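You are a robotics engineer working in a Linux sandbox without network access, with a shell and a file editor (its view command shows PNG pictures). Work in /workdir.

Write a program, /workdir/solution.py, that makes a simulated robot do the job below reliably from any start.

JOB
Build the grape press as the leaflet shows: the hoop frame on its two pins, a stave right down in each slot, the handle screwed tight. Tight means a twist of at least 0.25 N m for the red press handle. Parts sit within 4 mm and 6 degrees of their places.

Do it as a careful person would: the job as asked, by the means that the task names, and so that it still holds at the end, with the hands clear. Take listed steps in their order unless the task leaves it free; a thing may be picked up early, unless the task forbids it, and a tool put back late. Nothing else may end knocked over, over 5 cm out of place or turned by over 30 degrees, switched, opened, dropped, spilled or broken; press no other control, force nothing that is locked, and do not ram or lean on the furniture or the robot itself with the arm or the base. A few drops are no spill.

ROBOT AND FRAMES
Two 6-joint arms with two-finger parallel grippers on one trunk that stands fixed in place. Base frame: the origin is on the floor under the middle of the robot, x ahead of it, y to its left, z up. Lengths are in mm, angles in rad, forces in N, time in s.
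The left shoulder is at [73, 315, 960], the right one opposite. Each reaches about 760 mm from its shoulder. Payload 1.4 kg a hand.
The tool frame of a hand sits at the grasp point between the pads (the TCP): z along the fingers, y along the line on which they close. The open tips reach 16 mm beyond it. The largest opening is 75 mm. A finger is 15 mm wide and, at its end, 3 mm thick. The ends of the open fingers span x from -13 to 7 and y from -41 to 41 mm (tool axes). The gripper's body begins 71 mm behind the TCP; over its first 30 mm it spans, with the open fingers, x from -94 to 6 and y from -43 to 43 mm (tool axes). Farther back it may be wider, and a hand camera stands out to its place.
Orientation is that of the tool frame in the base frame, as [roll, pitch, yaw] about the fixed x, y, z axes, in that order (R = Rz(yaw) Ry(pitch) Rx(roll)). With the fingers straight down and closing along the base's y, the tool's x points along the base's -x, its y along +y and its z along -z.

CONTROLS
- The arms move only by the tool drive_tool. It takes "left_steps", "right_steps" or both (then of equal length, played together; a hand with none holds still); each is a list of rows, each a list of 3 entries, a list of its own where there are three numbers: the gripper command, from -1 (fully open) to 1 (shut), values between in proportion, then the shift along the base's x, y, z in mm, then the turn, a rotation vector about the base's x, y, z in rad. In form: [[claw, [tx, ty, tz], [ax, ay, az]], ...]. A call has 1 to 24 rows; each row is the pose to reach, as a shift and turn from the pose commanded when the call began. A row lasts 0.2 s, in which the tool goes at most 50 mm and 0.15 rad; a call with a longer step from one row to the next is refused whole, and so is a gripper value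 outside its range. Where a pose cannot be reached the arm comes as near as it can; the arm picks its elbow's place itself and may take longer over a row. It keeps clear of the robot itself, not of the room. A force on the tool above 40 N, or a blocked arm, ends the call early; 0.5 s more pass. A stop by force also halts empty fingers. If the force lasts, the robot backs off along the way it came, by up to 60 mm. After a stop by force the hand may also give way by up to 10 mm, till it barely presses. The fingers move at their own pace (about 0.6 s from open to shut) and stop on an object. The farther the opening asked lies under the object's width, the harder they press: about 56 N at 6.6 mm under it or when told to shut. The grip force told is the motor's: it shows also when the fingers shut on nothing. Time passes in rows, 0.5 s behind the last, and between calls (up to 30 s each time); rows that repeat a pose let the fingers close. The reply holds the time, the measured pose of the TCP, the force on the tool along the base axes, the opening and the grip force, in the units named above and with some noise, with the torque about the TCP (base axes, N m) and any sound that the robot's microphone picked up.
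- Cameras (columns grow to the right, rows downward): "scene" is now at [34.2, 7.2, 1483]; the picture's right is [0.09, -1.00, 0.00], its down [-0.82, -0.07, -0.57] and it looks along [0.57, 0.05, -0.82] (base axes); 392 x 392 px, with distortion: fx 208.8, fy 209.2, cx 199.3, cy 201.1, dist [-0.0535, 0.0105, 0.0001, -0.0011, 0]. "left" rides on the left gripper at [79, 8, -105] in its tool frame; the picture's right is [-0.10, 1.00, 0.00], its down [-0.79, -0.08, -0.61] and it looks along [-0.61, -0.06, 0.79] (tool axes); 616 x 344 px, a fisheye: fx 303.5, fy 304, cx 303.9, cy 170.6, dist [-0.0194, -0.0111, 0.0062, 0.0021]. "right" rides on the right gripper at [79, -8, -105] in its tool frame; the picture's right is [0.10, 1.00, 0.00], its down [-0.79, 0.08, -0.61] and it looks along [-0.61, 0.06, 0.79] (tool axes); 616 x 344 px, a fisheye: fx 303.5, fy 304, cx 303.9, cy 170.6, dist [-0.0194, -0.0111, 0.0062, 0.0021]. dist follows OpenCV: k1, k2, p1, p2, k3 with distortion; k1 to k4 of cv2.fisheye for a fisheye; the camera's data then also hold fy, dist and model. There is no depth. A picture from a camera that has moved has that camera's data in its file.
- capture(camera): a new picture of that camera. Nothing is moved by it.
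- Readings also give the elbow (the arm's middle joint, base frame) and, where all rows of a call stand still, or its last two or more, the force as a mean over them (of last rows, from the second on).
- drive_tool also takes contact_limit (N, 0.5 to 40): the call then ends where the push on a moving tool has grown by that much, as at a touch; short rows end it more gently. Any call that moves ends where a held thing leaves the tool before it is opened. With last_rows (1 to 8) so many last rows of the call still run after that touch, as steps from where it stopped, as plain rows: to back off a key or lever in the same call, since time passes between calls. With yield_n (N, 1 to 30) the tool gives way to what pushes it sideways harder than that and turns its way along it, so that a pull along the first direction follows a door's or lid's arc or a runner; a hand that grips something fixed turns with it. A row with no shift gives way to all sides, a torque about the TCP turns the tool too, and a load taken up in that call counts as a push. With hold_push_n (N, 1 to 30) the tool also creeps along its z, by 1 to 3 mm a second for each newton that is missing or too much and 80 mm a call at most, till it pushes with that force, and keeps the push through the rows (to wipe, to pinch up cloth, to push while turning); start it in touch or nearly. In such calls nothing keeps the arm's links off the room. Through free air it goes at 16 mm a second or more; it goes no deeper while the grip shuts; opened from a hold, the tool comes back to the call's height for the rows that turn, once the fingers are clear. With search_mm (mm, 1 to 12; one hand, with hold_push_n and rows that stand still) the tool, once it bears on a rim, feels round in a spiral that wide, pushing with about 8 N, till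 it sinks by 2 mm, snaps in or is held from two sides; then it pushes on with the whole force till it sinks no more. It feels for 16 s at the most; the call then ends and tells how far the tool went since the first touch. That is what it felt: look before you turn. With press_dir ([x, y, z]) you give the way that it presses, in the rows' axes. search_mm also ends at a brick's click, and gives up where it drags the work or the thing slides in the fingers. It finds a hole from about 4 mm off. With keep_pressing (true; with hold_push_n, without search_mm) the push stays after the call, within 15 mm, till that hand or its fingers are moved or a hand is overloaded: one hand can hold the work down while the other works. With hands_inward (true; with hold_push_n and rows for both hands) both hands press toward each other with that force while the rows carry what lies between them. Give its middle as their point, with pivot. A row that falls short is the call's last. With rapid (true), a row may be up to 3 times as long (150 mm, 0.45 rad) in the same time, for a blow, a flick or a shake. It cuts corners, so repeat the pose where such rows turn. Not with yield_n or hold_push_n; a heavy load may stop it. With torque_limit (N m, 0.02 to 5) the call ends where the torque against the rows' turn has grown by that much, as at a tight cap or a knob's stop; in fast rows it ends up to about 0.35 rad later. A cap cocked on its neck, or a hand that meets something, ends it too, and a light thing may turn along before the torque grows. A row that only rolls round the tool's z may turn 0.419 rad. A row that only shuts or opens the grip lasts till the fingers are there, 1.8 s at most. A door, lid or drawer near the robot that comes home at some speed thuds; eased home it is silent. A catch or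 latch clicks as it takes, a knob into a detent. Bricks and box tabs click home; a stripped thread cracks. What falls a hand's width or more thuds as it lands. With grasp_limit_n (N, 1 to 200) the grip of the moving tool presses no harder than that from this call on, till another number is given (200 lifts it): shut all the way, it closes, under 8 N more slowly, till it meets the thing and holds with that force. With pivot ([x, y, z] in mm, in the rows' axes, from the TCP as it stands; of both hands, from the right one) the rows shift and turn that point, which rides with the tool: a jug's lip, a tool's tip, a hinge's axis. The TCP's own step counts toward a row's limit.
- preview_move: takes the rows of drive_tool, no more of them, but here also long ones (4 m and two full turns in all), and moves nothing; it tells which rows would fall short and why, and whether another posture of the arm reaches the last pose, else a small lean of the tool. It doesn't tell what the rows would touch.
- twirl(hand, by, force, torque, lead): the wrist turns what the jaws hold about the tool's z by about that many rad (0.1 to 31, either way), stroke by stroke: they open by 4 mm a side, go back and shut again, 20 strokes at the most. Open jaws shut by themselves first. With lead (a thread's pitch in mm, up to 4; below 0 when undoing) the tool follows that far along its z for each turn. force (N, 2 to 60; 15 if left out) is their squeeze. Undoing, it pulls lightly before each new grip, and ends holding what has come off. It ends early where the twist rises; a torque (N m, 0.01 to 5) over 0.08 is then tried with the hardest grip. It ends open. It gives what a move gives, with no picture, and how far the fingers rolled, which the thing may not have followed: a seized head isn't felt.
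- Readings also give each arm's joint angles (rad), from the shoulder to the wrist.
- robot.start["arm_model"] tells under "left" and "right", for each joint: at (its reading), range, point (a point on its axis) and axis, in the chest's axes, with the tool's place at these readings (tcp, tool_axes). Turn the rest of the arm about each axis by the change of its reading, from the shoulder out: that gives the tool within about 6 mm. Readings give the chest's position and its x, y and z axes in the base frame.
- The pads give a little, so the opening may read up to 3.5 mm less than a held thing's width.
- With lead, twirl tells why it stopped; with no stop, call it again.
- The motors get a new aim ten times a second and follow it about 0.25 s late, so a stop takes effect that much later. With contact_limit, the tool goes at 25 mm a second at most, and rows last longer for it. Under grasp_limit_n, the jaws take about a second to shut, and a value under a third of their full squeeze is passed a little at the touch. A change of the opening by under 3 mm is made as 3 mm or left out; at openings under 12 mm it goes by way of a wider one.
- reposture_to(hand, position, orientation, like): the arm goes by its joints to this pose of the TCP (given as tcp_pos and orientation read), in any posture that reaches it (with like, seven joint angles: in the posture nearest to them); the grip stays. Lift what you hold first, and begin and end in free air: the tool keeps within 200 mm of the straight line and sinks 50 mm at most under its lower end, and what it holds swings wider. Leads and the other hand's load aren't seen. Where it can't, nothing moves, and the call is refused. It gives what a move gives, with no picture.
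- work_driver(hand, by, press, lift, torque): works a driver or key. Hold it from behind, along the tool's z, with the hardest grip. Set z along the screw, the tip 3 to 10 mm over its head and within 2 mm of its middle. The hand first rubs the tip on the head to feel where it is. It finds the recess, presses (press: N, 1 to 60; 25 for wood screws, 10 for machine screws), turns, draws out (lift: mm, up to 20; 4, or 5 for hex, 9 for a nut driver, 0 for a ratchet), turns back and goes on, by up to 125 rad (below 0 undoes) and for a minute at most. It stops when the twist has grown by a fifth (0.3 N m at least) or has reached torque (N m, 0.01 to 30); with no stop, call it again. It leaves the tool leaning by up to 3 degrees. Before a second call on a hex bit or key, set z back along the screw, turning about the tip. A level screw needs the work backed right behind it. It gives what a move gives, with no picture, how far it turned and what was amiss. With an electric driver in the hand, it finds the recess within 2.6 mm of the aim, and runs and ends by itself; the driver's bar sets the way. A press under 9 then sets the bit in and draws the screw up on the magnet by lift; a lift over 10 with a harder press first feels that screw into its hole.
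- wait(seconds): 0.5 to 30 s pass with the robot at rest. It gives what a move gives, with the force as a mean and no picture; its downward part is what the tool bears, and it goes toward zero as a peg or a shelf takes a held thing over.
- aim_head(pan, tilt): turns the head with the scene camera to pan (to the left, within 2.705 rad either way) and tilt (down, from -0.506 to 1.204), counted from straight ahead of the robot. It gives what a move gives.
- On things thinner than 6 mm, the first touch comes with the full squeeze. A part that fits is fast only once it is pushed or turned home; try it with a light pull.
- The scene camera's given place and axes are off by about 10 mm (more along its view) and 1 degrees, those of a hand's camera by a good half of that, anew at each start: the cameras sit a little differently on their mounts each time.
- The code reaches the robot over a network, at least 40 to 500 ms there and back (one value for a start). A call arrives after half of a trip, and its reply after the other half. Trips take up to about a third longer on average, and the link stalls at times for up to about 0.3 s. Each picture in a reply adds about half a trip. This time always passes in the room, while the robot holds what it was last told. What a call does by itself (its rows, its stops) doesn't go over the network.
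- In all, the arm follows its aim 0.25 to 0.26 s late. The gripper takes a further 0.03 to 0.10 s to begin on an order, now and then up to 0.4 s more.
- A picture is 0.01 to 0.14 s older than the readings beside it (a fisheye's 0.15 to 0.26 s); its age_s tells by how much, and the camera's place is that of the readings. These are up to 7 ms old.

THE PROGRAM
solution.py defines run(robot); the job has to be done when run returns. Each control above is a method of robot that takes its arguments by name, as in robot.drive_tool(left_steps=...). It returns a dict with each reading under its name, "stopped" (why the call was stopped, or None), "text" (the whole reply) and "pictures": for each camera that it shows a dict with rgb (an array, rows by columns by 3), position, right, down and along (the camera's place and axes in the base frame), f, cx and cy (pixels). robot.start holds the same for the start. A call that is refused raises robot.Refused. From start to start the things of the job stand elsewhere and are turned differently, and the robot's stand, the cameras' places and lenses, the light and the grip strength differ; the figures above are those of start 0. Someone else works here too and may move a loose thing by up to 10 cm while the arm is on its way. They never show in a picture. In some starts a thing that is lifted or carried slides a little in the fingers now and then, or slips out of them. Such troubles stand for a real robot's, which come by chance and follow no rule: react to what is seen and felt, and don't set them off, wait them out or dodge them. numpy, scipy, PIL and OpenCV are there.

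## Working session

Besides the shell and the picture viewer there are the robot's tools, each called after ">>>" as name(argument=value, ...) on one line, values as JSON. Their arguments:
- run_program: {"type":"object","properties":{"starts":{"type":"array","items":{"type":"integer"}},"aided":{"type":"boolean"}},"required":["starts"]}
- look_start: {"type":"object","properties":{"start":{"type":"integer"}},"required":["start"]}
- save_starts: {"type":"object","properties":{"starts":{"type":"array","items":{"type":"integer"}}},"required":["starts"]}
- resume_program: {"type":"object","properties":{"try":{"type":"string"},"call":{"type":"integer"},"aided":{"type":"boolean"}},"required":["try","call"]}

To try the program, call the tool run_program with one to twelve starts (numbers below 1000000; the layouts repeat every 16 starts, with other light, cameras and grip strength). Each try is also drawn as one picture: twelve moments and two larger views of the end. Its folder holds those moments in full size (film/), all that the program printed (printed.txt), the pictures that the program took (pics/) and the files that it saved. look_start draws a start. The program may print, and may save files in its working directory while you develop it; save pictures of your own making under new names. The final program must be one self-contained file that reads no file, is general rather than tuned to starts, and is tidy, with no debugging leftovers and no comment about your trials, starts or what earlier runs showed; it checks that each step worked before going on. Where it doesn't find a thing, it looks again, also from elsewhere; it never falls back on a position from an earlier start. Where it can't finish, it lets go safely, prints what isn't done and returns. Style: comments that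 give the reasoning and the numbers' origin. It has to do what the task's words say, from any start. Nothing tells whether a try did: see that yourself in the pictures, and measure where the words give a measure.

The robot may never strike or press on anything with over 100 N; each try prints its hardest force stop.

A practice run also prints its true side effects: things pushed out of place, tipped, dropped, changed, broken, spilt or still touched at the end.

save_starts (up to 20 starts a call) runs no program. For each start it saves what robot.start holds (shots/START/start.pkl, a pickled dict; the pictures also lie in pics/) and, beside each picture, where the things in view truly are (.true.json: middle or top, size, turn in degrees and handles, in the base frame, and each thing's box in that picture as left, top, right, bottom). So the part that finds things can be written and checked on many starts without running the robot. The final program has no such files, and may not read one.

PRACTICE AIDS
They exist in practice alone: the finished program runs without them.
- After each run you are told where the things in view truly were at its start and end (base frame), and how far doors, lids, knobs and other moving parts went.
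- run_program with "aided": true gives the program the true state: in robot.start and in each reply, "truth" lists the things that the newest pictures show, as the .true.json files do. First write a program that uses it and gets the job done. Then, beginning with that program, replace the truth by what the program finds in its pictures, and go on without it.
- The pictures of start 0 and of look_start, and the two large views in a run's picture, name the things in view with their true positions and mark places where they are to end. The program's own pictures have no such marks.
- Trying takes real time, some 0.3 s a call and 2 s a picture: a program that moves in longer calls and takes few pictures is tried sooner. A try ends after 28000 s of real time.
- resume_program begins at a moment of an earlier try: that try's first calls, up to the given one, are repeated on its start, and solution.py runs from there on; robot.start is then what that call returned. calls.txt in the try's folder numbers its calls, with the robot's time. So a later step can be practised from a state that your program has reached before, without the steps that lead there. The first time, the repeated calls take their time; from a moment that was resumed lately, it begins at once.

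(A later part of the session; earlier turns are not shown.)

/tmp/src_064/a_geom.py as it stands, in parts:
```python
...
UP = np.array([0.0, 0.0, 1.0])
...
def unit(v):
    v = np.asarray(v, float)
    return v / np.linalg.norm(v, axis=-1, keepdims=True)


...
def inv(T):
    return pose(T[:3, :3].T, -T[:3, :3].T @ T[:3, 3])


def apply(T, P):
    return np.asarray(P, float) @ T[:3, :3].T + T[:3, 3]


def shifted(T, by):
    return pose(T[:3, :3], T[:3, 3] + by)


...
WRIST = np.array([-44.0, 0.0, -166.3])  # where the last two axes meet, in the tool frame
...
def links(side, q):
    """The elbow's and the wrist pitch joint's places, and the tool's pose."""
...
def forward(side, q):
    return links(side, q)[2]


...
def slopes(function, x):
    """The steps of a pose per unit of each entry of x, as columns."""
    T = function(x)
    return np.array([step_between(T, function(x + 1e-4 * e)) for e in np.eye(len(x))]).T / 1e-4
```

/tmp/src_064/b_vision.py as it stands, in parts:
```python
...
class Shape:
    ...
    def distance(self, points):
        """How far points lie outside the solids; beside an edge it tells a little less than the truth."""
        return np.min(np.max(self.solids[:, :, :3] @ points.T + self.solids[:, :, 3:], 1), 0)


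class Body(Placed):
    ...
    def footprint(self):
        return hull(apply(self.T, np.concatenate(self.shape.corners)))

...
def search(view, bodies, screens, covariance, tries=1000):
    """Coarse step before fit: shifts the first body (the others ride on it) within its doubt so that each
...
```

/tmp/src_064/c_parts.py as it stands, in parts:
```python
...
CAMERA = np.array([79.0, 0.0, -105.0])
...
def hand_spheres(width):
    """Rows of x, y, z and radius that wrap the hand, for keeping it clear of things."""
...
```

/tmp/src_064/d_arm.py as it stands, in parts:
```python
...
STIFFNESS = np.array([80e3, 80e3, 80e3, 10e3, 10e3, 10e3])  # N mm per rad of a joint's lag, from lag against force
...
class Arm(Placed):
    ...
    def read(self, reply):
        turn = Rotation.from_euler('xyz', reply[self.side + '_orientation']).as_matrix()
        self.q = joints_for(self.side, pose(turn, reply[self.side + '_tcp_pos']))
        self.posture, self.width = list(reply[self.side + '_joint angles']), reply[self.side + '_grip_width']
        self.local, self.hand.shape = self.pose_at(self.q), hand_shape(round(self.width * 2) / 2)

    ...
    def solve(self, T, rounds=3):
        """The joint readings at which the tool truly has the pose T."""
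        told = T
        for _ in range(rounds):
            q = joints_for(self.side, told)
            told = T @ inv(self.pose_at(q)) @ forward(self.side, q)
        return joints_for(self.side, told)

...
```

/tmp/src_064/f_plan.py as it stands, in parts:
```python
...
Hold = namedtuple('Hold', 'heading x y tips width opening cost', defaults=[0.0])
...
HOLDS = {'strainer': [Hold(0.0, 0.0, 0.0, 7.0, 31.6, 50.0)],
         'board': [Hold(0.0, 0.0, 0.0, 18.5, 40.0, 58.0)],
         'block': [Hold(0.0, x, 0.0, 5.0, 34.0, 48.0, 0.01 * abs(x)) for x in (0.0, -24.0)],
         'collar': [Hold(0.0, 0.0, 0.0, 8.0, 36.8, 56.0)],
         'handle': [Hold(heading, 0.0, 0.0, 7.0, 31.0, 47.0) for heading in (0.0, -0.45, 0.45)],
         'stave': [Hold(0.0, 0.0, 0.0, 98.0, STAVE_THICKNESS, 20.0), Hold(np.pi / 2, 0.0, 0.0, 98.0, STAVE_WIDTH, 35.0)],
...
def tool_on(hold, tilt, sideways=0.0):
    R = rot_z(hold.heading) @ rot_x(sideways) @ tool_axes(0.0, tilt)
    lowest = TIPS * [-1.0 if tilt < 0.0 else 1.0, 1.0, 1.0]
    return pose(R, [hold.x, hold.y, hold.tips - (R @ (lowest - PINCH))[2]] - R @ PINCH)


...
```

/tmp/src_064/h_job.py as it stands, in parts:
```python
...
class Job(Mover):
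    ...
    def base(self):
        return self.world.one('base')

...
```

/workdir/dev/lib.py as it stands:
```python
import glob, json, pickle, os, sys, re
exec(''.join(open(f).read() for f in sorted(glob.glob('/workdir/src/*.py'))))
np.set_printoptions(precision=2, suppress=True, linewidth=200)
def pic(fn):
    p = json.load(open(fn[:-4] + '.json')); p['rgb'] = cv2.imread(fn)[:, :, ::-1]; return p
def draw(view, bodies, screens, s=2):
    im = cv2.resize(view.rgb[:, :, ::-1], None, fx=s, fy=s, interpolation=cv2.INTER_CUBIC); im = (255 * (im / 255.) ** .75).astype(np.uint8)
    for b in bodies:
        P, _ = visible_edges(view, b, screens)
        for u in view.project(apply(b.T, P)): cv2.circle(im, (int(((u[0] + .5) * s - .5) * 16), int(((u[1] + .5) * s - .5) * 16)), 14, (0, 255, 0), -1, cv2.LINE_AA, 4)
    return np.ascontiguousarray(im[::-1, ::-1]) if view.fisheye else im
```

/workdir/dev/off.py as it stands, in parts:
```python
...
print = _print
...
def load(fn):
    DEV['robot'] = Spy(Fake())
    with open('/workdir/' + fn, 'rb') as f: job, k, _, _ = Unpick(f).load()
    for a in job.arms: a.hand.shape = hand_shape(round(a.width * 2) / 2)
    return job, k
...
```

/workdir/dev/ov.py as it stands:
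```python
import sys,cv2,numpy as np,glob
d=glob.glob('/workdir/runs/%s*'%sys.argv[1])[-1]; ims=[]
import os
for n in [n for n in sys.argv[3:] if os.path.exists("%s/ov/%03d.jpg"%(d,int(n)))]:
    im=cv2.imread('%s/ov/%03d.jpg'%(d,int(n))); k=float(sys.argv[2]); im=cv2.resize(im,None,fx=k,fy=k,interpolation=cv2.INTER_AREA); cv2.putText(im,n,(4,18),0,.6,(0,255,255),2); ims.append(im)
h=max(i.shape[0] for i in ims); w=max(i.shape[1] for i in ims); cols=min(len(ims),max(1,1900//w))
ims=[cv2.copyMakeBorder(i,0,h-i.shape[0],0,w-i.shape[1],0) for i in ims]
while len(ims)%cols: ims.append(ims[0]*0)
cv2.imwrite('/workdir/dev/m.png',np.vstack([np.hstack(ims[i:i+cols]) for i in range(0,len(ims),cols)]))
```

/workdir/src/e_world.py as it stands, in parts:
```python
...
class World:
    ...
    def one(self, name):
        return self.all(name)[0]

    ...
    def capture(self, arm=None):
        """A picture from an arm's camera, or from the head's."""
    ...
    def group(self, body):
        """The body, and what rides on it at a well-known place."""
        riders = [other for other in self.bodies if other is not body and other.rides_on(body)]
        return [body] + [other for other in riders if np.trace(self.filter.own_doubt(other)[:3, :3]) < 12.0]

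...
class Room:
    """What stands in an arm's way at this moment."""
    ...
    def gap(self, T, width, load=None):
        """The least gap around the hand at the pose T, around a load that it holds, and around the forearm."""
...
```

```bash
cd /workdir; grep -v settle runs/068_start221/log.txt | cut -c1-200 | tail -50
```

```text
1181.1 c571   slide [ -0.   -0.  -16.5] short [ -1.6  -0.6 -11.1] F [-3.6, 3.2, 9.4] lag [ -1.5  28.    9.1 -24.4  -6.3  -7. ]
1182.3 c572   slide [ 0.   0.  16.5] short [-0.3 -2.9  1.5] F [-0.3, 0.7, -1.3] lag [-3.1 -4.6  0.5 -3.  -9.   3.2]
1182.3 c572 PRINT stave 12: the fingers came down on the lying stave
1191.9 c576 look 155 scene rack:0.94/373(0.1,0.0) base:0.70/2349(0.1,0.0) handl:0.83/150(0.1,0.0) lyin:0.74>>0.81/164(3.4,0.1) coll:0.76/91(0.0,0.0)
1191.9 c576 grip lying stave left hold [ 0.  40.   0.   2.5 26.  40.   0. ] tilt 18 turns 0 0 0.4s
1191.9 c576 grip lying stave left hold [ 0.  40.   0.   2.5 26.  40.   0. ] tilt 18 turns 0 0 0.4s
1207.5 c579 look 156 left base:0.75/923(0.3,0.1) lyin:0.95/81(3.2,0.1)
1211.0 c581 look 157 left base:0.74/596(0.5,0.1) lyin:0.88/102(0.2,0.1)
1217.7 c585   slide [ -0.   -0.  -16.5] short [-1.5 -2.3 -9.4] F [-3.9, 2.8, 9.0] lag [ -6.   25.4   5.2 -21.2  -4.   -3.6]
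1218.9 c586   slide [ 0.   0.  16.5] short [-1.6 -1.9  0.4] F [0.7, -0.2, -0.4] lag [-4.2 -5.1  5.9 -4.5 -4.6  2.4]
1218.9 c586 PRINT stave 12: the fingers came down on the lying stave
1228.5 c590 look 158 scene rack:0.94/373(0.1,0.0) base:0.70/2348(0.0,0.0) handl:0.84/150(0.0,0.0) lyin:0.75/159(0.7,0.2) coll:0.75/91(0.0,0.0)
1228.5 c590 grip lying stave left hold [ 0.  40.   0.   2.5 26.  40.   0. ] tilt 18 turns 0 0 0.5s
1228.5 c590 grip lying stave left hold [ 0.  40.   0.   2.5 26.  40.   0. ] tilt 18 turns 0 0 0.5s
1245.3 c594 look 159 left base:0.72/957(0.8,0.1) lyin:0.90/80(0.5,0.3)
1248.8 c596 look 160 left base:0.74/604(0.4,0.1) lyin:0.88/102(0.4,0.1)
1260.0 c603   slide [ -0.   -0.  -16.5] short [ -2.1  -1.2 -12.5] F [-6.9, 3.5, 10.4] lag [ -4.   30.3  12.2 -30.   -5.5  -6.9]
1261.2 c604   slide [ 0.   0.  16.5] short [-2.  -1.9 -0.8] F [-0.7, 1.2, -1.6] lag [-4.6 -1.3  5.  -3.2 -5.3  1.1]
1261.2 c604 PRINT stave 12: the fingers came down on the lying stave
1270.8 c608 look 161 scene rack:0.94/373(0.1,0.0) base:0.70/2346(0.0,0.0) handl:0.84/150(0.0,0.0) lyin:0.77>>0.85/164(3.0,0.1) coll:0.76/91(0.0,0.0)
1270.8 c608 grip lying stave left hold [ 0.  40.   0.   2.5 26.  40.   0. ] tilt 18 turns 0 0 0.5s
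1270.8 c608 grip lying stave left hold [ 0.  40.   0.   2.5 26.  40.   0. ] tilt 18 turns 0 0 0.5s
1288.1 c612 look 162 left base:0.74/975(1.3,0.1) lyin:0.94/78(2.6,0.1)
1291.7 c614 look 163 left base:0.72/575(0.9,0.1) lyin:0.88/104(0.5,0.1)
1304.6 c622   slide [ -0.   -0.  -16.5] short [ -1.7  -1.9 -10.7] F [-4.7, 3.4, 8.9] lag [ -5.1  28.6   6.4 -23.1  -4.5  -4.8]
1305.8 c623   slide [ 0.   0.  16.5] short [-0.1 -2.3  0.5] F [1.1, 0.0, -0.4] lag [-3.1 -1.4  0.8 -4.8 -5.5  0.2]
1305.8 c623 PRINT stave 12: the fingers came down on the lying stave
1315.5 c627 look 164 scene rack:0.94/374(0.0,0.0) base:0.70/2344(0.0,0.0) handl:0.84/150(0.0,0.0) lyin:0.76>>0.82/164(2.7,0.1) coll:0.79/91(0.0,0.0)
1315.5 c627 grip lying stave left hold [ 0.  40.   0.   2.5 26.  40.   0. ] tilt 18 turns 0 0 0.5s
1315.5 c627 grip lying stave left hold [ 0.  40.   0.   2.5 26.  40.   0. ] tilt 18 turns 0 0 0.5s
1331.8 c630 look 165 left base:0.73/921(0.3,0.1) lyin:0.91/81(1.0,0.1)
1335.5 c632 look 166 left base:0.73/636(0.4,0.1) lyin:0.88/99(0.9,0.1)
1340.3 c635   slide [ -0.   -0.  -16.5] short [ -4.   -0.3 -13.8] F [-4.3, 3.9, 10.7] lag [ -4.6  35.7   6.9 -16.1  -3.4  -3. ]
1341.5 c636   slide [ 0.   0.  16.5] short [-1.1 -1.6 -0.9] F [-1.0, 0.7, 0.2] lag [ -0.8   4.5  -4.1   5.4 -10.1  -2.9]
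1341.5 c636 PRINT stave 12: the fingers came down on the lying stave
1351.1 c640 look 167 scene rack:0.94/374(0.0,0.0) base:0.70/2341(0.0,0.0) handl:0.83/150(0.0,0.0) lyin:0.78/162(0.4,0.1) coll:0.77/91(0.0,0.0)
1351.1 c640 grip lying stave left hold [ 0.  40.   0.   2.5 26.  40.   0. ] tilt 18 turns 0 0 0.4s
1351.1 c640 grip lying stave left hold [ 0.  40.   0.   2.5 26.  40.   0. ] tilt 18 turns 0 0 0.4s
1366.4 c643 look 168 left base:0.75/911(0.5,0.1) lyin:0.87/83(0.2,0.1)
1369.8 c645 look 169 left base:0.73/604(0.8,0.1) lyin:0.88/100(1.0,0.2)
1374.6 c648   slide [ -0.   -0.  -16.5] short [ -4.1   2.4 -17.9] F [-6.6, 2.9, 14.6] lag [  1.   41.3  18.2 -30.8  -3.1  -4.9]
1375.8 c649   slide [ 0.   0.  16.5] short [-2.7  0.1 -5.1] F [0.4, 0.9, -0.4] lag [-1.4  9.1  7.8 -6.6 -4.2  1.7]
1375.8 c649 PRINT stave 12: the fingers came down on the lying stave
1385.4 c652 Traceback (most recent call last):
  File "solution.py", line 2750, in dev_run
    if not job.attempt(name, step, arguments): job.withdraw(); raise RuntimeError('gave up ' + name)
                                                               ^^^^^^^^^^^^^^^^^^^^^^^^^^^^^^^^^^^^^
RuntimeError: gave up stave 12

1385.4 c652 ===== FAIL
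```

```bash
cd /workdir; cat runs/068_start221/log.txt | cut -c1-200 | sed -n 18,52p; python dev/ov.py 068_start221 0.7 156 157 169; grep -n "drive_tool" runs/068_start221/calls.txt | tail -3 | cut -c1-200
```

```text
1107.4 c544   settle left 2 at [437.6 163.5 980.7] miss [-1.1  0.1 -0.8] [-5.   5.3 -4.5] lag [ 1.5 -0.5  4.4  0.  -6.4 -3.1]
1107.4 c545 look 148 left hand:0.94(0.0) base:0.72/1828(0.2,0.0)
1107.4 c545    as lying stave 0.85
1107.4 c545   locate lying stave True [0. 0.] -> [416.5 174.1] yaw 134
1114.3 c546   settle left 1 at [363.8 191.9 942. ] miss [ 0.8  0.6 -0.5] [-1.9 -2.   0.1] lag [ 2.4 -0.4  1.9 -4.  -0.9 -2.5]
1114.3 c547    as lying stave 0.83
1114.3 c547   locate lying stave True [416.5 174.1] -> [404.  157.7] yaw -74
1114.3 c547 look 149 left hand:0.95(0.0) rack:0.99/128(1.6,0.2) base:0.68/1086(0.3,0.0) !lyin:0.11/92(0.0,0.0) coll:0.85/88(0.3,0.0) lyin:0.90/146(0.7,4.0)
1114.3 c547 grip lying stave left hold [ 0.  40.   0.   2.5 26.  40.   0. ] tilt 18 turns 0 0 0.4s
1114.3 c547 grip lying stave left hold [ 0.  40.   0.   2.5 26.  40.   0. ] tilt 18 turns 0 0 0.4s
1130.5 c548   settle left 1 at [404.7 137.6 875.6] miss [ 1.1 -0.3  0.8] [ 4.6 -8.1  1. ] lag [-3.7 -1.3  0.4 -3.   9.   3. ]
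1130.5 c549 look 150 left base:0.74/954(0.8,0.1) lyin:0.91/81(1.7,0.7)
1134.1 c550   settle left 1 at [407.8 137.5 838.6] miss [-0.4 -0.1 -1.5] [-3.5  5.3  0.4] lag [ 1.9  4.3  0.1 -1.5 -5.5  0.6]
1134.1 c551 look 151 left base:0.73/605(0.3,0.0) lyin:0.87/101(1.1,0.6)
1137.1 c552   settle left 1 at [407.6 137.7 839.4] miss [-0.1 -0.6 -3.5] [-2.  -0.3  3.8] lag [ -1.1   7.    6.7 -15.4   0.3   5.2]
1138.3 c553 REPLY drive_tool stopped in row 3 (left hand): the force on the tool passed i [([411.5, 133.5, 835.7], [0.1, -0.8, -0.1])] {} []
1138.3 c553 PRINT stave 12: stopped in row 3 (left hand): the force on the tool passed its limit at 40 N (the readings are from after the stop); the commanded pose is now the measured one
1148.7 c558 look 152 scene rack:0.94/373(0.1,0.0) base:0.70/2348(0.1,0.0) handl:0.84/150(0.1,0.0) lyin:0.74/162(1.5,0.5) coll:0.76/91(0.0,0.0)
1148.7 c558 grip lying stave left hold [ 0.  40.   0.   2.5 26.  40.   0. ] tilt 18 turns 0 0 0.5s
1148.7 c558 grip lying stave left hold [ 0.  40.   0.   2.5 26.  40.   0. ] tilt 18 turns 0 0 0.5s
1164.7 c560   settle left 2 at [407.1 135.6 871.9] miss [0.8 0.2 1.7] [ 1.1 -4.1  0.8] lag [ 0.1 -2.9 -2.9  2.7  3.  -0.4]
1164.7 c561 look 153 left base:0.73/928(0.7,0.1) lyin:0.87/82(1.2,0.3)
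1168.3 c562   settle left 1 at [408.9 137.8 838.5] miss [-1.5 -0.9 -3.4] [-3.7  6.8 -7.7] lag [-0.6  6.8  4.9 -6.9 -8.3 -4.7]
1168.3 c563 look 154 left base:0.71/591(0.3,0.1) lyin:0.85/103(0.3,0.1)
1179.1 c569   settle left 6 at [408.6 137.3 835.9] miss [-1.5 -0.2 -0.8] [-1.8  7.7 -3.6] lag [ 0.4  2.7 -1.2  5.  -6.  -2.7]
1181.1 c571   slide [ -0.   -0.  -16.5] short [ -1.6  -0.6 -11.1] F [-3.6, 3.2, 9.4] lag [ -1.5  28.    9.1 -24.4  -6.3  -7. ]
1182.3 c572   slide [ 0.   0.  16.5] short [-0.3 -2.9  1.5] F [-0.3, 0.7, -1.3] lag [-3.1 -4.6  0.5 -3.  -9.   3.2]
1182.3 c572 PRINT stave 12: the fingers came down on the lying stave
1191.9 c576 look 155 scene rack:0.94/373(0.1,0.0) base:0.70/2349(0.1,0.0) handl:0.83/150(0.1,0.0) lyin:0.74>>0.81/164(3.4,0.1) coll:0.76/91(0.0,0.0)
1191.9 c576 grip lying stave left hold [ 0.  40.   0.   2.5 26.  40.   0. ] tilt 18 turns 0 0 0.4s
1191.9 c576 grip lying stave left hold [ 0.  40.   0.   2.5 26.  40.   0. ] tilt 18 turns 0 0 0.4s
1207.5 c578   settle left 2 at [406.9 133.4 871.4] miss [0.7 0.3 2.1] [-1.7 -7.   5.1] lag [ 0.5 -6.5  1.2 -2.1  3.3  3.7]
1207.5 c579 look 156 left base:0.75/923(0.3,0.1) lyin:0.95/81(3.2,0.1)
1211.0 c580   settle left 1 at [409.2 137.5 838.6] miss [-1.8 -0.6 -3.7] [ 0.6  4.8 -3.2] lag [-3.1  6.5  7.4 -9.2 -1.7  0.1]
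1211.0 c581 look 157 left base:0.74/596(0.5,0.1) lyin:0.88/102(0.2,0.1)
650:650 1377.6 s drive_tool
651:651 1381.6 s drive_tool
652:652 1385.4 s drive_tool
```

View /workdir/dev/m.png

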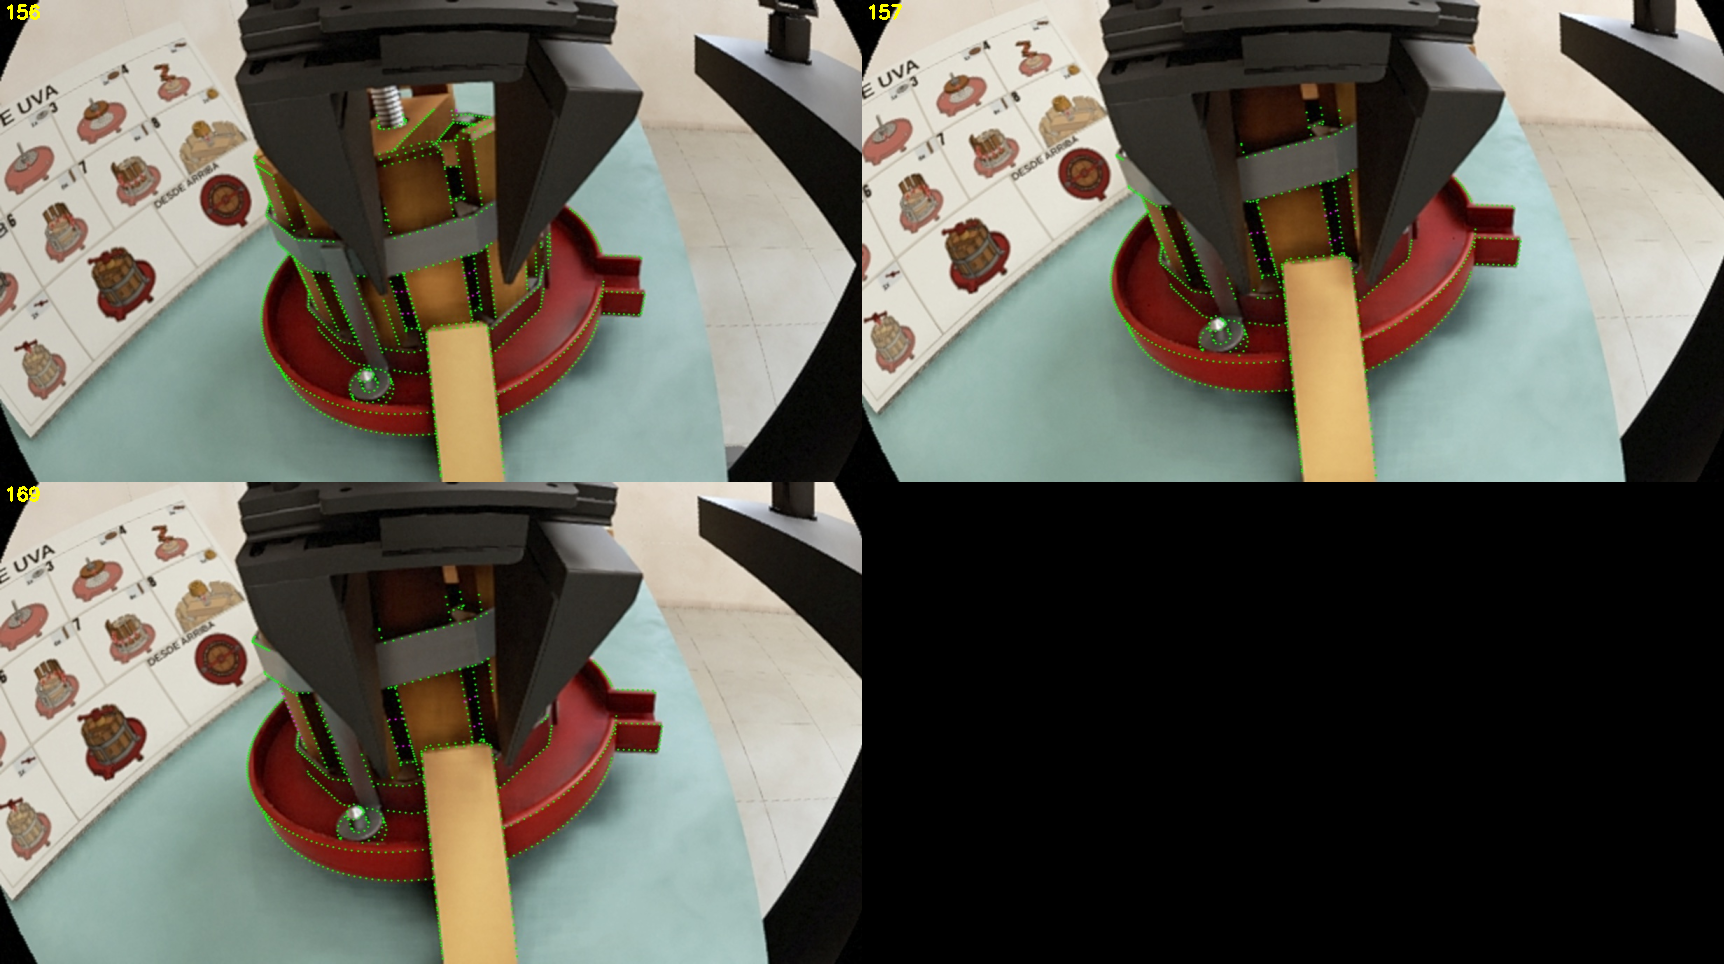

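```bash
cd /workdir; cat > /tmp/t3.py <<'E'
exec(open('/workdir/dev/off.py').read())
job,_=load('runs/068_start221/fail.pkl'); w=job.world
b=[b for b in w.bodies if b.kind=='lying stave'][0]; print(b.T.round(2), job.base.at)
h=HOLDS['lying stave'][0]; G=tool_on(h,np.radians(18)); room=Room(w,job.arms[0],ignore=[b,*w.arms])
for lift in (0,4,8,12,16,20,25):
    T=shifted(b.T@G,lift*UP); sp=hand_spheres(40); P=apply(T,sp[:,:3])
    r=[(round(float((o.shape.distance(apply(inv(o.T),P))-sp[:,3]).min()),1),o.kind,sp[np.argmin(o.shape.distance(apply(inv(o.T),P))-sp[:,3])].round().tolist()) for o in room.things]
    print(lift,round(room.gap(T,40),1),sorted(r)[:3])
T=shifted(b.T@G,12*UP)
for o in room.things:
    if o.kind in('stave','rack'):
        L=apply(inv(T)@o.T,np.concatenate(o.shape.corners)); k=np.argsort(L[:,2])[:1]
        if o.kind=='rack': print(o.kind, L.round())
        elif L[k,2]<-10: print(o.kind,L[k].round())
E
python /tmp/t3.py
```

```text
[[  0.2   0.9  -0.3 405.1]
 [ -0.8   0.4   0.5 157.3]
 [  0.6   0.1   0.8 777.6]
 [  0.    0.    0.    1. ]] [461.   38.6 740.2]
0 10.2 [(10.2, 'base', [7.0, -22.0, 16.0, 0.0]), (14.8, 'rack', [86.0, -8.0, -115.0, 23.0]), (19.1, 'stave', [-7.0, 20.0, 16.0, 0.0])]
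4 14.2 [(14.2, 'base', [7.0, -22.0, 16.0, 0.0]), (18.0, 'frame', [-10.0, 20.0, 11.0, 0.0]), (18.8, 'rack', [86.0, -8.0, -115.0, 23.0])]
8 17.8 [(17.8, 'frame', [-7.0, 22.0, 16.0, 0.0]), (18.2, 'base', [7.0, -22.0, 16.0, 0.0]), (19.1, 'stave', [-7.0, 20.0, 16.0, 0.0])]
12 16.3 [(16.3, 'frame', [-7.0, 20.0, 16.0, 0.0]), (19.0, 'stave', [-7.0, 20.0, 16.0, 0.0]), (22.2, 'base', [7.0, -22.0, 16.0, 0.0])]
16 16.3 [(16.3, 'frame', [-7.0, 20.0, 16.0, 0.0]), (19.0, 'stave', [-7.0, 20.0, 16.0, 0.0]), (22.2, 'stave', [-7.0, 22.0, 16.0, 0.0])]
20 16.3 [(16.3, 'frame', [-7.0, 20.0, 16.0, 0.0]), (19.0, 'stave', [-7.0, 20.0, 16.0, 0.0]), (22.2, 'stave', [-7.0, 22.0, 16.0, 0.0])]
25 16.3 [(16.3, 'frame', [-7.0, 20.0, 16.0, 0.0]), (19.0, 'stave', [-7.0, 20.0, 16.0, 0.0]), (22.1, 'stave', [-7.0, 22.0, 16.0, 0.0])]
rack [[ 109.   15.   -1.]
 [ 259.   99. -199.]
 [ 266.   14. -229.]
 [ 116.  -70.  -31.]
 [  85.   20.  -18.]
 [ 234.  103. -216.]
 [ 241.   18. -246.]
 [  91.  -65.  -48.]]
```

```bash
cd /workdir; sed -n 95,181p src/a_geom.py; cat src/d_arm.py
```

```text
    return pose(expm(step[3:]) @ T[:3, :3], T[:3, 3] + step[:3])


def step_between(A, B):
    """The step that moves A to B."""
    return np.r_[B[:3, 3] - A[:3, 3], logm(B[:3, :3] @ A[:3, :3].T)]


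def bearing(v):
    return np.arctan2(v[1], v[0])


def toward(angle):
    return np.array([np.cos(angle), np.sin(angle), 0.0])


def hull(points):
    xy = np.asarray(points)[..., :2].reshape(-1, 2)
    return xy[ConvexHull(xy).vertices]


def depth_in(points, at):
    """How far the places at lie inside the points' hull, seen from above; below 0 outside."""
    corners = hull(points)
    sides, to = np.roll(corners, -1, 0) - corners, np.asarray(at)[..., None, :2] - corners
    inward = np.min((to[..., 1] * sides[:, 0] - to[..., 0] * sides[:, 1]) / np.linalg.norm(sides, axis=1), -1)
    along = np.clip(np.sum(to * sides, -1) / np.sum(sides ** 2, 1), 0.0, 1.0)
    return np.where(inward > 0.0, inward, -np.linalg.norm(to - along[..., None] * sides, axis=-1).min(-1))


def tool_axes(heading, tilt):
    """Fingers that lean from straight down by tilt, tips toward the heading, and close level across it.

    The camera is then behind and under them."""
    return rot_z(heading) @ rot_y(-tilt) @ DOWN


# The links, from robot.start["arm_model"]. The joints are: azimuth, shoulder, elbow, wrist pitch, wrist yaw, roll.
ARM_AXIS = {'left': np.array([60.0, 300.0, 0.0]), 'right': np.array([60.0, -300.0, 0.0])}
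SHOULDER = np.array([20.0, 0.0, 960.0])  # from the foot of the arm's upright axis
UPPER_ARM, FOREARM, FOREARM_BEND = 264.0, np.hypot(245.0, 60.0), np.arctan2(60.0, 245.0)
WRIST_LINK = 74.0
WRIST = np.array([-44.0, 0.0, -166.3])  # where the last two axes meet, in the tool frame
LOWEST = np.array([-2.5, -1.5, FOREARM_BEND + 0.32, -1.53, -1.53, -2.05])  # the elbow keeps 7 mm of reach in hand
HIGHEST = np.array([2.5, 2.0, 3.0, 1.53, 1.53, 2.05])
RESERVE = np.array([0.03, 0.03, 0.13, 0.025, 0.025, 0.025])  # by how much a command may lie beyond these


def links(side, q):
    """The elbow's and the wrist pitch joint's places, and the tool's pose."""
    azimuth, shoulder, elbow, pitch, yaw, roll = q
    turn, lean = rot_z(azimuth), shoulder + elbow + pitch - np.pi
    first = SHOULDER + rot_y(shoulder)[:, 2] * UPPER_ARM
    second = first + rot_y(shoulder + elbow - FOREARM_BEND)[:, 2] * FOREARM
    third = second - rot_y(lean)[:, 2] * WRIST_LINK
    first, second, third = ARM_AXIS[side] + np.array([first, second, third]) @ turn.T
    R = turn @ rot_y(lean) @ rot_x(yaw) @ rot_z(roll) @ DOWN
    return first, second, pose(R, third - R @ WRIST)


def forward(side, q):
    return links(side, q)[2]


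def joints_for(side, T):
    """The joint angles for a tool pose. Beyond reach, the elbow comes out straight."""
    wrist = apply(T, WRIST) - ARM_AXIS[side]
    azimuth = bearing(wrist)
    M = rot_z(-azimuth) @ T[:3, :3] @ DOWN
    lean, yaw, roll = np.arctan2(M[0, 2], M[2, 2]), -np.arcsin(np.clip(M[1, 2], -1, 1)), np.arctan2(M[1, 0], M[1, 1])
    out = np.hypot(wrist[0], wrist[1]) + WRIST_LINK * np.sin(lean) - SHOULDER[0]
    up = wrist[2] + WRIST_LINK * np.cos(lean) - SHOULDER[2]
    bend = np.arccos(np.clip((out ** 2 + up ** 2 - UPPER_ARM ** 2 - FOREARM ** 2) / (2 * UPPER_ARM * FOREARM), -1, 1))
    shoulder = np.arctan2(out, up) - np.arctan2(FOREARM * np.sin(bend), UPPER_ARM + FOREARM * np.cos(bend))
    elbow = bend + FOREARM_BEND
    return np.array([azimuth, shoulder, elbow, lean + np.pi - shoulder - elbow, yaw, roll])


def leeway(q):
    """How far the nearest joint is from its limit."""
    return min(np.min(q - LOWEST), np.min(HIGHEST - q))


def slopes(function, x):
    """The steps of a pose per unit of each entry of x, as columns."""
    T = function(x)
    return np.array([step_between(T, function(x + 1e-4 * e)) for e in np.eye(len(x))]).T / 1e-4


# ----------------------------------------------------------------------------------------------
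# An arm: what its readings mean, and how to move it truly
# ----------------------------------------------------------------------------------------------

STIFFNESS = np.array([80e3, 80e3, 80e3, 10e3, 10e3, 10e3])  # N mm per rad of a joint's lag, from lag against force
# By how much friction holds each joint behind its command, turning backward and forward, as measured at rest.
LAGS = np.array([[-3.0, -13.0, -9.0, -1.0, -5.5, -5.0], [4.0, 11.5, 2.5, 4.5, 4.5, 3.0]]) * 1e-3
RUN_UP = np.array([10.0, 0.0, 0.0, 0.0, 9.0, 9.0]) * 1e-3  # more than the backlash of the joints that bear no weight
# An arm's errors, sized from comparing its readings with its camera: the six joints' zeros; the sag of three joints;
# two links' lengths and the sideways offset; a step at the tool; a step at the shoulder; and a rest that is local.
REST_ERROR = np.array([0.5, 0.5, 0.5, 2e-3, 2e-3, 2e-3])
ERROR_SIZE = np.r_[0.01, 0.02, 0.02, 0.055, 0.025, 0.035, 0.01, 0.01, 0.01, 3.0, 3.0, 3.0,
                   1.0, 1.0, 3.0, 6e-3, 6e-3, 1e-3, 12.0, 6.0, 7.0, 8e-3, 8e-3, 1e-3, REST_ERROR]
NO_WRENCH = np.zeros(6)


class Setback(Exception):
    """A step did not work; it can be tried again."""


def wrench_of(force, lever=(0.0, 0.0, 0.0)):
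    """The wrench of a force that acts lever away from the TCP."""
    return np.r_[force, np.cross(lever, force)]


def true_pose(side, q, errors):
    upper, fore, hand = np.sin(np.cumsum(q[1:4]) - [0.0, FOREARM_BEND, 0.0])
    q = q + errors[:6]
    q[1:4] += errors[6:9] * [0.6 * upper + 0.4 * fore, fore, hand]  # sag grows with the weight's lever
    elbow, wrist, T = links(side, q)
    shoulder = ARM_AXIS[side] + rot_z(q[0]) @ SHOULDER
    T[:3, 3] += errors[9:12] @ [(elbow - shoulder) / UPPER_ARM, (wrist - elbow) / FOREARM, toward(q[0] + np.pi / 2)]
    T = shifted(T @ moved(np.eye(4), errors[12:18]), -shoulder)
    return moved(shifted(moved(np.eye(4), errors[18:24]) @ T, shoulder), errors[24:])


class Arm(Placed):
    """T is the tool's true pose as far as it is known. Paths are lists of joint angles, one for each row."""

    def __init__(self, robot, side, on_reply):
        self.robot, self.side, self.on_reply = robot, side, on_reply
        self.axis, self.errors = ARM_AXIS[side], np.zeros(len(ERROR_SIZE))
        self.parent, self.step, self.lags, self.turned = None, np.zeros(6), LAGS.copy(), np.zeros(6)
        self.load, self.claw, self.q = None, -1.0, None
        self.hand = Body('hand', hand_shape(OPEN), np.eye(4))
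        self.hand.parent = self
        self.read(robot.start)
        self.forget()

    def read(self, reply):
        turn = Rotation.from_euler('xyz', reply[self.side + '_orientation']).as_matrix()
        self.q = joints_for(self.side, pose(turn, reply[self.side + '_tcp_pos']))
        self.posture, self.width = list(reply[self.side + '_joint angles']), reply[self.side + '_grip_width']
        self.local, self.hand.shape = self.pose_at(self.q), hand_shape(round(self.width * 2) / 2)

    def distance(self, points):
        """From the arm's upright axis."""
        return np.linalg.norm(np.asarray(points)[..., :2] - self.axis[:2], axis=-1)

    def pose_at(self, q):
        return true_pose(self.side, q, self.errors)

    def slopes(self):
        return slopes(lambda errors: true_pose(self.side, self.q, errors), self.errors)

    def correct(self, change):
        self.errors = self.errors + change
        self.local = self.pose_at(self.q)

    def solve(self, T, rounds=3):
        """The joint readings at which the tool truly has the pose T."""
        told = T
        for _ in range(rounds):
            q = joints_for(self.side, told)
            told = T @ inv(self.pose_at(q)) @ forward(self.side, q)
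        return joints_for(self.side, told)

    def forget(self):
        """Rows count from the pose last commanded, which is unknown at first, after a stop and after a push by force."""
        self.aim, self.led, self.commanded, self.in_step = self.q, self.q, forward(self.side, self.q), False

    def resync(self):
        """Makes the commanded pose known again, if need be: it becomes the present one, which also ends any push."""
        if not self.in_step:
            self.forget()
            turn = Rotation.from_matrix(self.commanded[:3, :3]).as_euler('xyz')
            with contextlib.suppress(self.robot.Refused):
                self.on_reply(self.robot.reposture_to(hand=self.side, position=self.commanded[:3, 3].tolist(),
                                                      orientation=turn.tolist(), like=self.posture))
                self.in_step = True

    def drive(self, steps, **options):
        """Plays rows of shift and turn with the present grip."""
        rows = [[self.claw, step[:3].tolist(), step[3:].tolist()] for step in steps]
        try:
            reply = self.robot.drive_tool(**{self.side + '_steps': rows}, **options)
        except self.robot.Refused as refusal:
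            raise Setback(f'a move of the {self.side} arm was refused: {refusal}') from refusal
        self.on_reply(reply)
        # A row that falls short also ends the call; only the text tells of that.
        trouble = reply['stopped'] or next((line for line in reply['text'].splitlines() if 'out of reach' in line), None)
        if trouble or options:
            self.forget()
        if trouble:
            raise Setback(trouble)

    def send(self, poses):
        """Plays commanded poses, with more rows between them where a step would be too long."""
        rows, last = [], self.commanded
        for T in poses:
            step = step_between(last, T)
            n = int(max(np.linalg.norm(step[:3]) / 48.0, np.linalg.norm(step[3:]) / 0.145)) + 1
            rows += [moved(last, step * (k + 1) / n) for k in range(n)]
            last = T
        for part in np.array_split(np.array(rows), (len(rows) + 23) // 24):
            self.drive([step_between(self.commanded, T) for T in part])
            self.commanded = part[-1]

    def lead(self, q, wrench):
        """How far the joints' commands must lead for the tool to exert the wrench and bear its load."""
        if self.load is not None:
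            lever = self.pose_at(q)[:3, :3] @ apply(self.load.local, self.load.shape.box.mean(0))
            wrench = wrench + wrench_of(WEIGHTS[self.load.name] * UP, lever)
        return slopes(lambda angles: forward(self.side, angles), q).T @ wrench / STIFFNESS if wrench.any() else 0.0

    def follow(self, path, wrench=NO_WRENCH, hold=1):
        """Goes along the path, each joint led by its lag. The wrench may be one for each row."""
        poses = []
        for q, exerted in zip(path, np.broadcast_to(wrench, (len(path), 6))):
            led = q + self.lead(q, exerted)
            change, self.aim, self.led = led - self.led, q, led
            back = (change * self.turned < 0.0) & (np.abs(change) > 6e-4)
            self.turned = np.where(back, change, self.turned + np.copysign(change, self.turned))  # since it last reversed
            lag = np.where(self.turned < 0.0, *self.lags)
            lag[1] *= 0.1 + 0.9 * self.distance(forward(self.side, q)[:3, 3]) / 480.0  # grows with the load
            poses.append(forward(self.side, np.clip(led + lag, LOWEST - RESERVE, HIGHEST + RESERVE)))
        self.send(poses + poses[-1:] * hold)

    def learn_lags(self):
        """To be called at rest in free air. The joints stick and slip, so one miss counts only in part."""
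        ran = np.abs(self.turned) > np.where(RUN_UP > 0.0, 0.005, 0.05)
        miss = self.aim - self.q
        miss[1:4] -= miss[2] * np.array([-0.5, 1.0, -0.5])  # noise in the readings, where it hardly moves the tool
        self.lags[(self.turned >= 0.0).astype(int), np.arange(6)] += 0.25 * ran * np.clip(miss, -0.006, 0.006)
        self.lags = np.clip(self.lags, LAGS - 0.005, LAGS + 0.005)

    def insist(self, most=3.0):
        """Brings the tool to the height aimed at, against a sticking shoulder or with up to most N on what is under it."""
        force, give = 0.0, np.sum(slopes(lambda q: forward(self.side, q), self.aim)[2] ** 2 / STIFFNESS)  # mm a newton
        while abs(self.shortfall()[2]) > 1.8 and abs(force) < most:
            force += np.sign(force or self.shortfall()[2]) * np.clip(abs(self.shortfall()[2]) / give, 0.6, most - abs(force) + 0.01)
            self.follow([self.aim], wrench_of(force * UP), hold=0)
            if force * self.shortfall()[2] < 0.0:
                break

    def shortfall(self):
        return self.pose_at(self.aim)[:3, 3] - self.at

    def line(self, T, pace):
        """The path straight from the pose aimed at to T, at up to pace mm a row."""
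        start = self.pose_at(self.aim)
        step = step_between(start, T)
        n = int(max(np.linalg.norm(step[:3]), 300.0 * np.linalg.norm(step[3:])) / pace) + 1
        return [self.solve(moved(start, step * (k + 1) / n)) for k in range(n)]

    def slide(self, by, pace=12.0, insist=0.0):
        """Shifts the tool straight; returns by how much it falls short, as a vector."""
        self.follow(self.line(shifted(self.pose_at(self.aim), by), pace))
        self.insist(insist)
        return self.shortfall()

    def swing(self, point, turn):
        """Turns the tool about the upright through the point."""
        about = upright(*point)
        self.follow(self.line(spun(about, turn) @ inv(about) @ self.pose_at(self.aim), 7.0))

    def wiggle(self, point):
        """Swings to and fro till what has jammed under the tool sinks."""
        for turn in (0.045, -0.09, 0.045):
            if self.shortfall()[2] < -8.0:
                self.swing(point, turn)
        return self.shortfall()

    def settle(self, T, path=(), rounds=5):
        """Comes to rest at T in free air, ready to go straight down from there.

        The three sideways joints always come from the same side, so their backlash repeats. Sinking leaves
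        them as they are, so the run-up is repeated till they stand right."""
        q = self.solve(T)
        for tries in range(rounds):
            if tries == 3:  # a miss that lasts may lie in the commanded pose
                self.in_step = False
                self.resync()
            self.follow([*path] + [q - share * RUN_UP for share in (1.0, 1.0, 0.6, 0.3, 0.0)])
            if np.linalg.norm((T[:3, 3] - self.at) / [12.0, 12.0, 30.0]) > 1.0:  # more than friction and sag explain
                self.in_step = False
                raise Setback(f'the {self.side} arm did not get to its place')
            self.learn_lags()
            path, miss = (), step_between(self.pose_at(np.where(RUN_UP > 0.0, self.q, q)), T)
            if np.linalg.norm(miss[:3]) < 0.8 and np.linalg.norm(miss[3:]) < 0.006:
                break
        if self.shortfall()[2] > 3.0:
            self.insist()

    def rise(self, height):
        """Goes straight up by the height, or as far as the joints allow."""
        path = self.line(shifted(self.pose_at(self.aim), height * UP), 15.0)
        self.follow([self.aim, *itertools.takewhile(lambda q: leeway(q) > min(leeway(self.aim) - 0.01, 0.02), path)])

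    def aim_grip(self, width):
        """Sets the opening for the rows to come; 0 holds with the full force."""
        self.claw = float(np.clip(1.0 - 2.0 * width / OPEN, -1.0, 1.0))

    def open_to(self, width):
        self.aim_grip(width)
        self.send([self.commanded] * 2)
```

```bash
cd /workdir
cat > /tmp/t4.py <<'E'
exec(open('/workdir/dev/off.py').read())
job,_=load('runs/068_start221/fail.pkl'); w=job.world
b=[b for b in w.bodies if b.kind=='lying stave'][0]
h=HOLDS['lying stave'][0]; G=tool_on(h,np.radians(18)); arm=job.arms[0]
T=shifted(b.T@G,11*UP); q=arm.solve(T); print(q.round(2), [x.round() for x in links('left',q)[:2]], apply(T,WRIST).round(), apply(T,CAMERA).round())
J=slopes(lambda a: forward('left',a),q)
for lag in ([-1.5,28,9.1,-24.4,-6.3,-7],[-6,25.4,5.2,-21.2,-4,-3.6],[-4,30.3,12.2,-30,-5.5,-6.9],[-5.1,28.6,6.4,-23.1,-4.5,-4.8],[1,41.3,18.2,-30.8,-3.1,-4.9]):
    W=-np.linalg.solve(J.T,STIFFNESS*np.array(lag)*1e-3); F,M=W[:3],W[3:]
    p=np.cross(F,M)/(F@F); print(F.round(1),M.round(),'point',p.round(),'tool',(T[:3,:3].T@p).round(),(T[:3,:3].T@unit(F)).round(2))
print(w.one('rack').footprint().round())
E
python /tmp/t4.py; ls runs/068_start221/film; grep -n "lag" dev/hooks.py | cut -c1-220
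```

```text
[-0.2  0.3  2.5 -0.4 -0.6 -0.8] [array([ 147.,  278., 1214.]), array([ 289.,  242., 1009.])] [348. 238. 955.] [358. 262. 820.]
[-2.6  1.9 10.8] [1234.  939. -119.] point [-82. 102. -37.] tool [ 97. -42. -85.] [-0.7 -0.  -0.8]
[-3.   3.2  9.5] [ 855.  676. -138.] point [-62.  70. -43.] tool [ 82. -37. -51.] [-0.5 -0.  -0.8]
[-1.7  2.7 12.1] [1354. 1256. -332.] point [-103.  101.  -38.] tool [ 99. -62. -92.] [-0.7  0.1 -0.8]
[-3.3  3.1 10.7] [1023.  770. -121.] point [-63.  78. -42.] tool [ 85. -35. -58.] [-0.6 -0.  -0.8]
[-2.4  1.9 16.1] [1972. 1594. -351.] point [-98. 115. -29.] tool [  99.  -52. -106.] [-0.7  0.  -0.7]
[[303. 465.]
 [318. 203.]
 [409. 208.]
 [409. 208.]
 [394. 470.]
 [303. 465.]]
00_0s.png
01_72s.png
02_109s.png
03_186s.png
04_262s.png
05_418s.png
06_584s.png
07_848s.png
08_994s.png
09_1149s.png
10_1271s.png
11_1386s.png
76:    say('  settle', self.side, DEV['calls'] - c, 'at', self.at, 'miss', s[:3], s[3:] * 1e3, 'lag', (self.aim - self.q) * 1e3)
78:    r = _slide(self, by, *a, **k); say('  slide', np.array(by), 'short', r, 'F', DEV['reply'][self.side + '_force'], 'lag', (self.aim - self.q) * 1e3); return r
120:    if DEV.get('ca') != DEV['calls']: DEV['ca'] = DEV['calls']; say('  crank %.0f lag %.0f r %.0f z %.1f' % (np.degrees(a), np.degrees(wrap(a - bearing(apply(arm.pose_at(arm.aim), CRANK) - self.base.at))), np.hypot(*
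```

```bash
cd /workdir; cat > /tmp/fs2.py <<'E'
exec(open('/workdir/dev/lib.py').read())
import collections
d=collections.defaultdict(list)
for f in sorted(glob.glob('/workdir/runs/0[3-6]*/log.txt')):
    cur=None
    for l in open(f):
        m=re.search(r'grip (\w[\w ]*?) (left|right) hold \[(.*?)\] tilt (-?\d+)',l)
        if m: cur=(m.group(1),[float(x) for x in m.group(3).split()],int(m.group(4)))
        m=re.search(r'slide \[\s*-0\.\s+-0\.\s+-[\d.]+\] short \[(.*?)\] F \[(.*?)\]',l)
        if m and cur:
            if cur[0] not in('stave','frame') and cur[2]>=37: d[(cur[0],cur[1][3],cur[2])].append((float(m.group(1).split()[2]),float(m.group(2).split(',')[2])))
            cur=None
for k in sorted(d):
    G=tool_on(Hold(0,0,0,k[1],0,0),np.radians(k[2])); a=np.array(d[k])
    print(k,len(a),'cam z %.0f'%apply(G,CAMERA)[2],'short',np.median(a[:,0]),a[:,0].min(),'Fz',np.median(a[:,1]),a[:,1].max())
E
python /tmp/fs2.py; grep -n "c58[45] \|c581 " runs/068_start221/log.txt | cut -c1-100; sed -n 583,587p runs/068_start221/calls.txt
cat > solution.py <<'E'
def run(robot):
    print(robot.start['text'][:1500])
    robot.capture(camera='scene'); robot.capture(camera='right'); robot.capture(camera='left')
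E
```

```text
('block', 5.0, 37) 25 cam z 58 short -0.8 -1.8 Fz 0.6 2.3
('block', 5.0, 42) 28 cam z 47 short -0.45 -2.0 Fz 0.6 2.5
('block', 5.0, 47) 45 cam z 35 short 0.2 -3.0 Fz 0.6 4.9
('board', 18.5, 37) 15 cam z 72 short -0.6 -1.6 Fz 0.8 2.5
('board', 18.5, 42) 14 cam z 60 short 0.6499999999999999 -1.2 Fz 0.5 1.3
('board', 18.5, 47) 11 cam z 48 short -0.7 -2.4 Fz 0.4 1.6
('board', 18.5, 52) 21 cam z 36 short -0.1 -4.8 Fz 0.7 1.4
('collar', 8.0, 37) 23 cam z 61 short 0.1 -1.5 Fz 0.5 1.4
('collar', 8.0, 42) 1 cam z 50 short 0.5 0.5 Fz 0.1 0.1
('collar', 8.0, 47) 5 cam z 38 short 0.3 -1.2 Fz 0.8 1.0
('collar', 8.0, 52) 4 cam z 26 short 0.5 -0.2 Fz 1.1 1.5
('handle', 7.0, 37) 16 cam z 60 short -0.2 -1.7 Fz 0.6 1.5
('handle', 7.0, 42) 1 cam z 49 short -0.2 -0.2 Fz -0.1 -0.1
('handle', 7.0, 47) 4 cam z 37 short -0.5 -1.6 Fz 0.7 1.5
('handle', 7.0, 52) 4 cam z 25 short -1.2 -1.6 Fz 0.8 1.2
('lying handle', 11.0, 52) 1 cam z 29 short -1.8 -1.8 Fz 1.3 1.3
('strainer', 7.0, 37) 27 cam z 60 short -0.1 -1.6 Fz 0.6 2.1
('strainer', 7.0, 42) 1 cam z 49 short -1.8 -1.8 Fz 0.6 0.6
('strainer', 7.0, 47) 15 cam z 37 short 0.1 -7.7 Fz 0.3 1.6
('strainer', 7.0, 52) 6 cam z 25 short 0.35 -2.4 Fz 0.3 1.5
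52:1211.0 c581 look 157 left base:0.74/596(0.5,0.1) lyin:0.88/102(0.2,0.1)
54:1217.7 c585   slide [ -0.   -0.  -16.5] short [-1.5 -2.3 -9.4] F [-3.9, 2.8, 9.0] lag [ -6.   25.
583 1215.8 s drive_tool
584 1217.0 s drive_tool
585 1217.7 s drive_tool
586 1218.9 s drive_tool
587 1220.7 s drive_tool
```

>>> resume_program(try="068_start221", call=585)

```text
start 221: the program ran to its end; ended at 1218 s after 3 calls; force stops 1, the hardest at 40 N; side effects: press stave3 is still touched; picture: runs/069_start221/film.png
truly, at the start (base frame, mm): grape press base middle [530.0, 59.0, 830.0], turned -93.0 degrees; steel strainer middle [606.0, -188.0, 751.0], turned 96.0 degrees; round pressing board middle [595.0, -357.0, 755.0], turned -180.0 degrees; pressing block middle [483.0, -143.0, 749.0], turned -92.0 degrees; pressing block middle [396.0, -157.0, 749.0], turned -73.0 degrees; pressing block middle [313.0, -83.0, 749.0], turned -95.0 degrees; brass thrust collar middle [355.0, -254.0, 751.0], turned 13.0 degrees; slotted hoop frame middle [565.0, 329.0, 782.0], turned -91.0 degrees; oak stave middle [321.0, 440.0, 802.0], turned -87.0 degrees; oak stave middle [324.0, 398.0, 802.0], turned -87.0 degrees; oak stave middle [326.0, 356.0, 802.0], turned -87.0 degrees; oak stave middle [328.0, 314.0, 802.0], turned -87.0 degrees; oak stave middle [331.0, 272.0, 802.0], turned -87.0 degrees; oak stave middle [333.0, 230.0, 802.0], turned -87.0 degrees; oak stave middle [373.0, 443.0, 802.0], turned -87.0 degrees; oak stave middle [375.0, 401.0, 802.0], turned -87.0 degrees
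truly, at the end (base frame, mm): grape press base middle [447.0, 40.0, 830.0], turned -92.0 degrees; steel strainer middle [457.0, 39.0, 785.0], turned 118.0 degrees; round pressing board middle [457.0, 40.0, 811.0], turned -128.0 degrees; pressing block middle [458.0, 41.0, 835.0], turned -90.0 degrees; pressing block middle [457.0, 39.0, 871.0], turned -93.0 degrees; pressing block middle [458.0, 41.0, 853.0], turned 0.0 degrees; brass thrust collar middle [355.0, -254.0, 751.0], turned 13.0 degrees; slotted hoop frame middle [458.0, 39.0, 816.0], turned -92.0 degrees; oak stave middle [456.0, -28.0, 832.0], turned 178.0 degrees; oak stave middle [516.0, 4.0, 832.0], turned -122.0 degrees; oak stave middle [518.0, 72.0, 832.0], turned 118.0 degrees; oak stave middle [461.0, 107.0, 832.0], turned -2.0 degrees; oak stave middle [400.0, 76.0, 832.0], turned -122.0 degrees; oak stave middle [390.0, 42.0, 832.0], turned -92.0 degrees; oak stave middle [490.0, -20.0, 832.0], turned -152.0 degrees; oak stave middle [526.0, 37.0, 832.0], turned -92.0 degrees
clock: 1217.7
left_tcp_pos: [409.2, 133.9, 829.1]
left_orientation: [2.932, 0.334, 1.892]
left_force: [-4.9, 4.3, 8.6]
left_wrist_torque: [-0.47, -0.5, -0.03]
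left_grip_width: 40.0
left_grip_force: 0.1
left_joint angles: [0.487, 0.374, 0.0, 2.026, 0.358, 1.501, -0.712]
left_elbow: [163.0, 245.1, 1206.1]
right_tcp_pos: [120.9, -521.6, 1020.3]
right_orientation: [-3.14, 0.004, 1.827]
right_force: [0.1, -0.2, 0.7]
right_wrist_torque: [0.0, -0.04, 0.05]
right_grip_width: 75.0
right_grip_force: 0.0
right_joint angles: [-1.304, 0.014, 0.0, 1.651, 1.475, 1.573, 0.01]
right_elbow: [66.2, -323.0, 1224.1]
left joints allow a turn about the tool's z of: [1.222, -2.967]
chest position: [-0.0, 0.1, 959.9]
chest axes: [[1.0, 0.0, 0.0002], [0.0, 1.0, -0.0001], [-0.0002, 0.0001, 1.0]]
head pan, tilt: [-0.003, 0.986]
stops so far: 1, the hardest at 40 N
```

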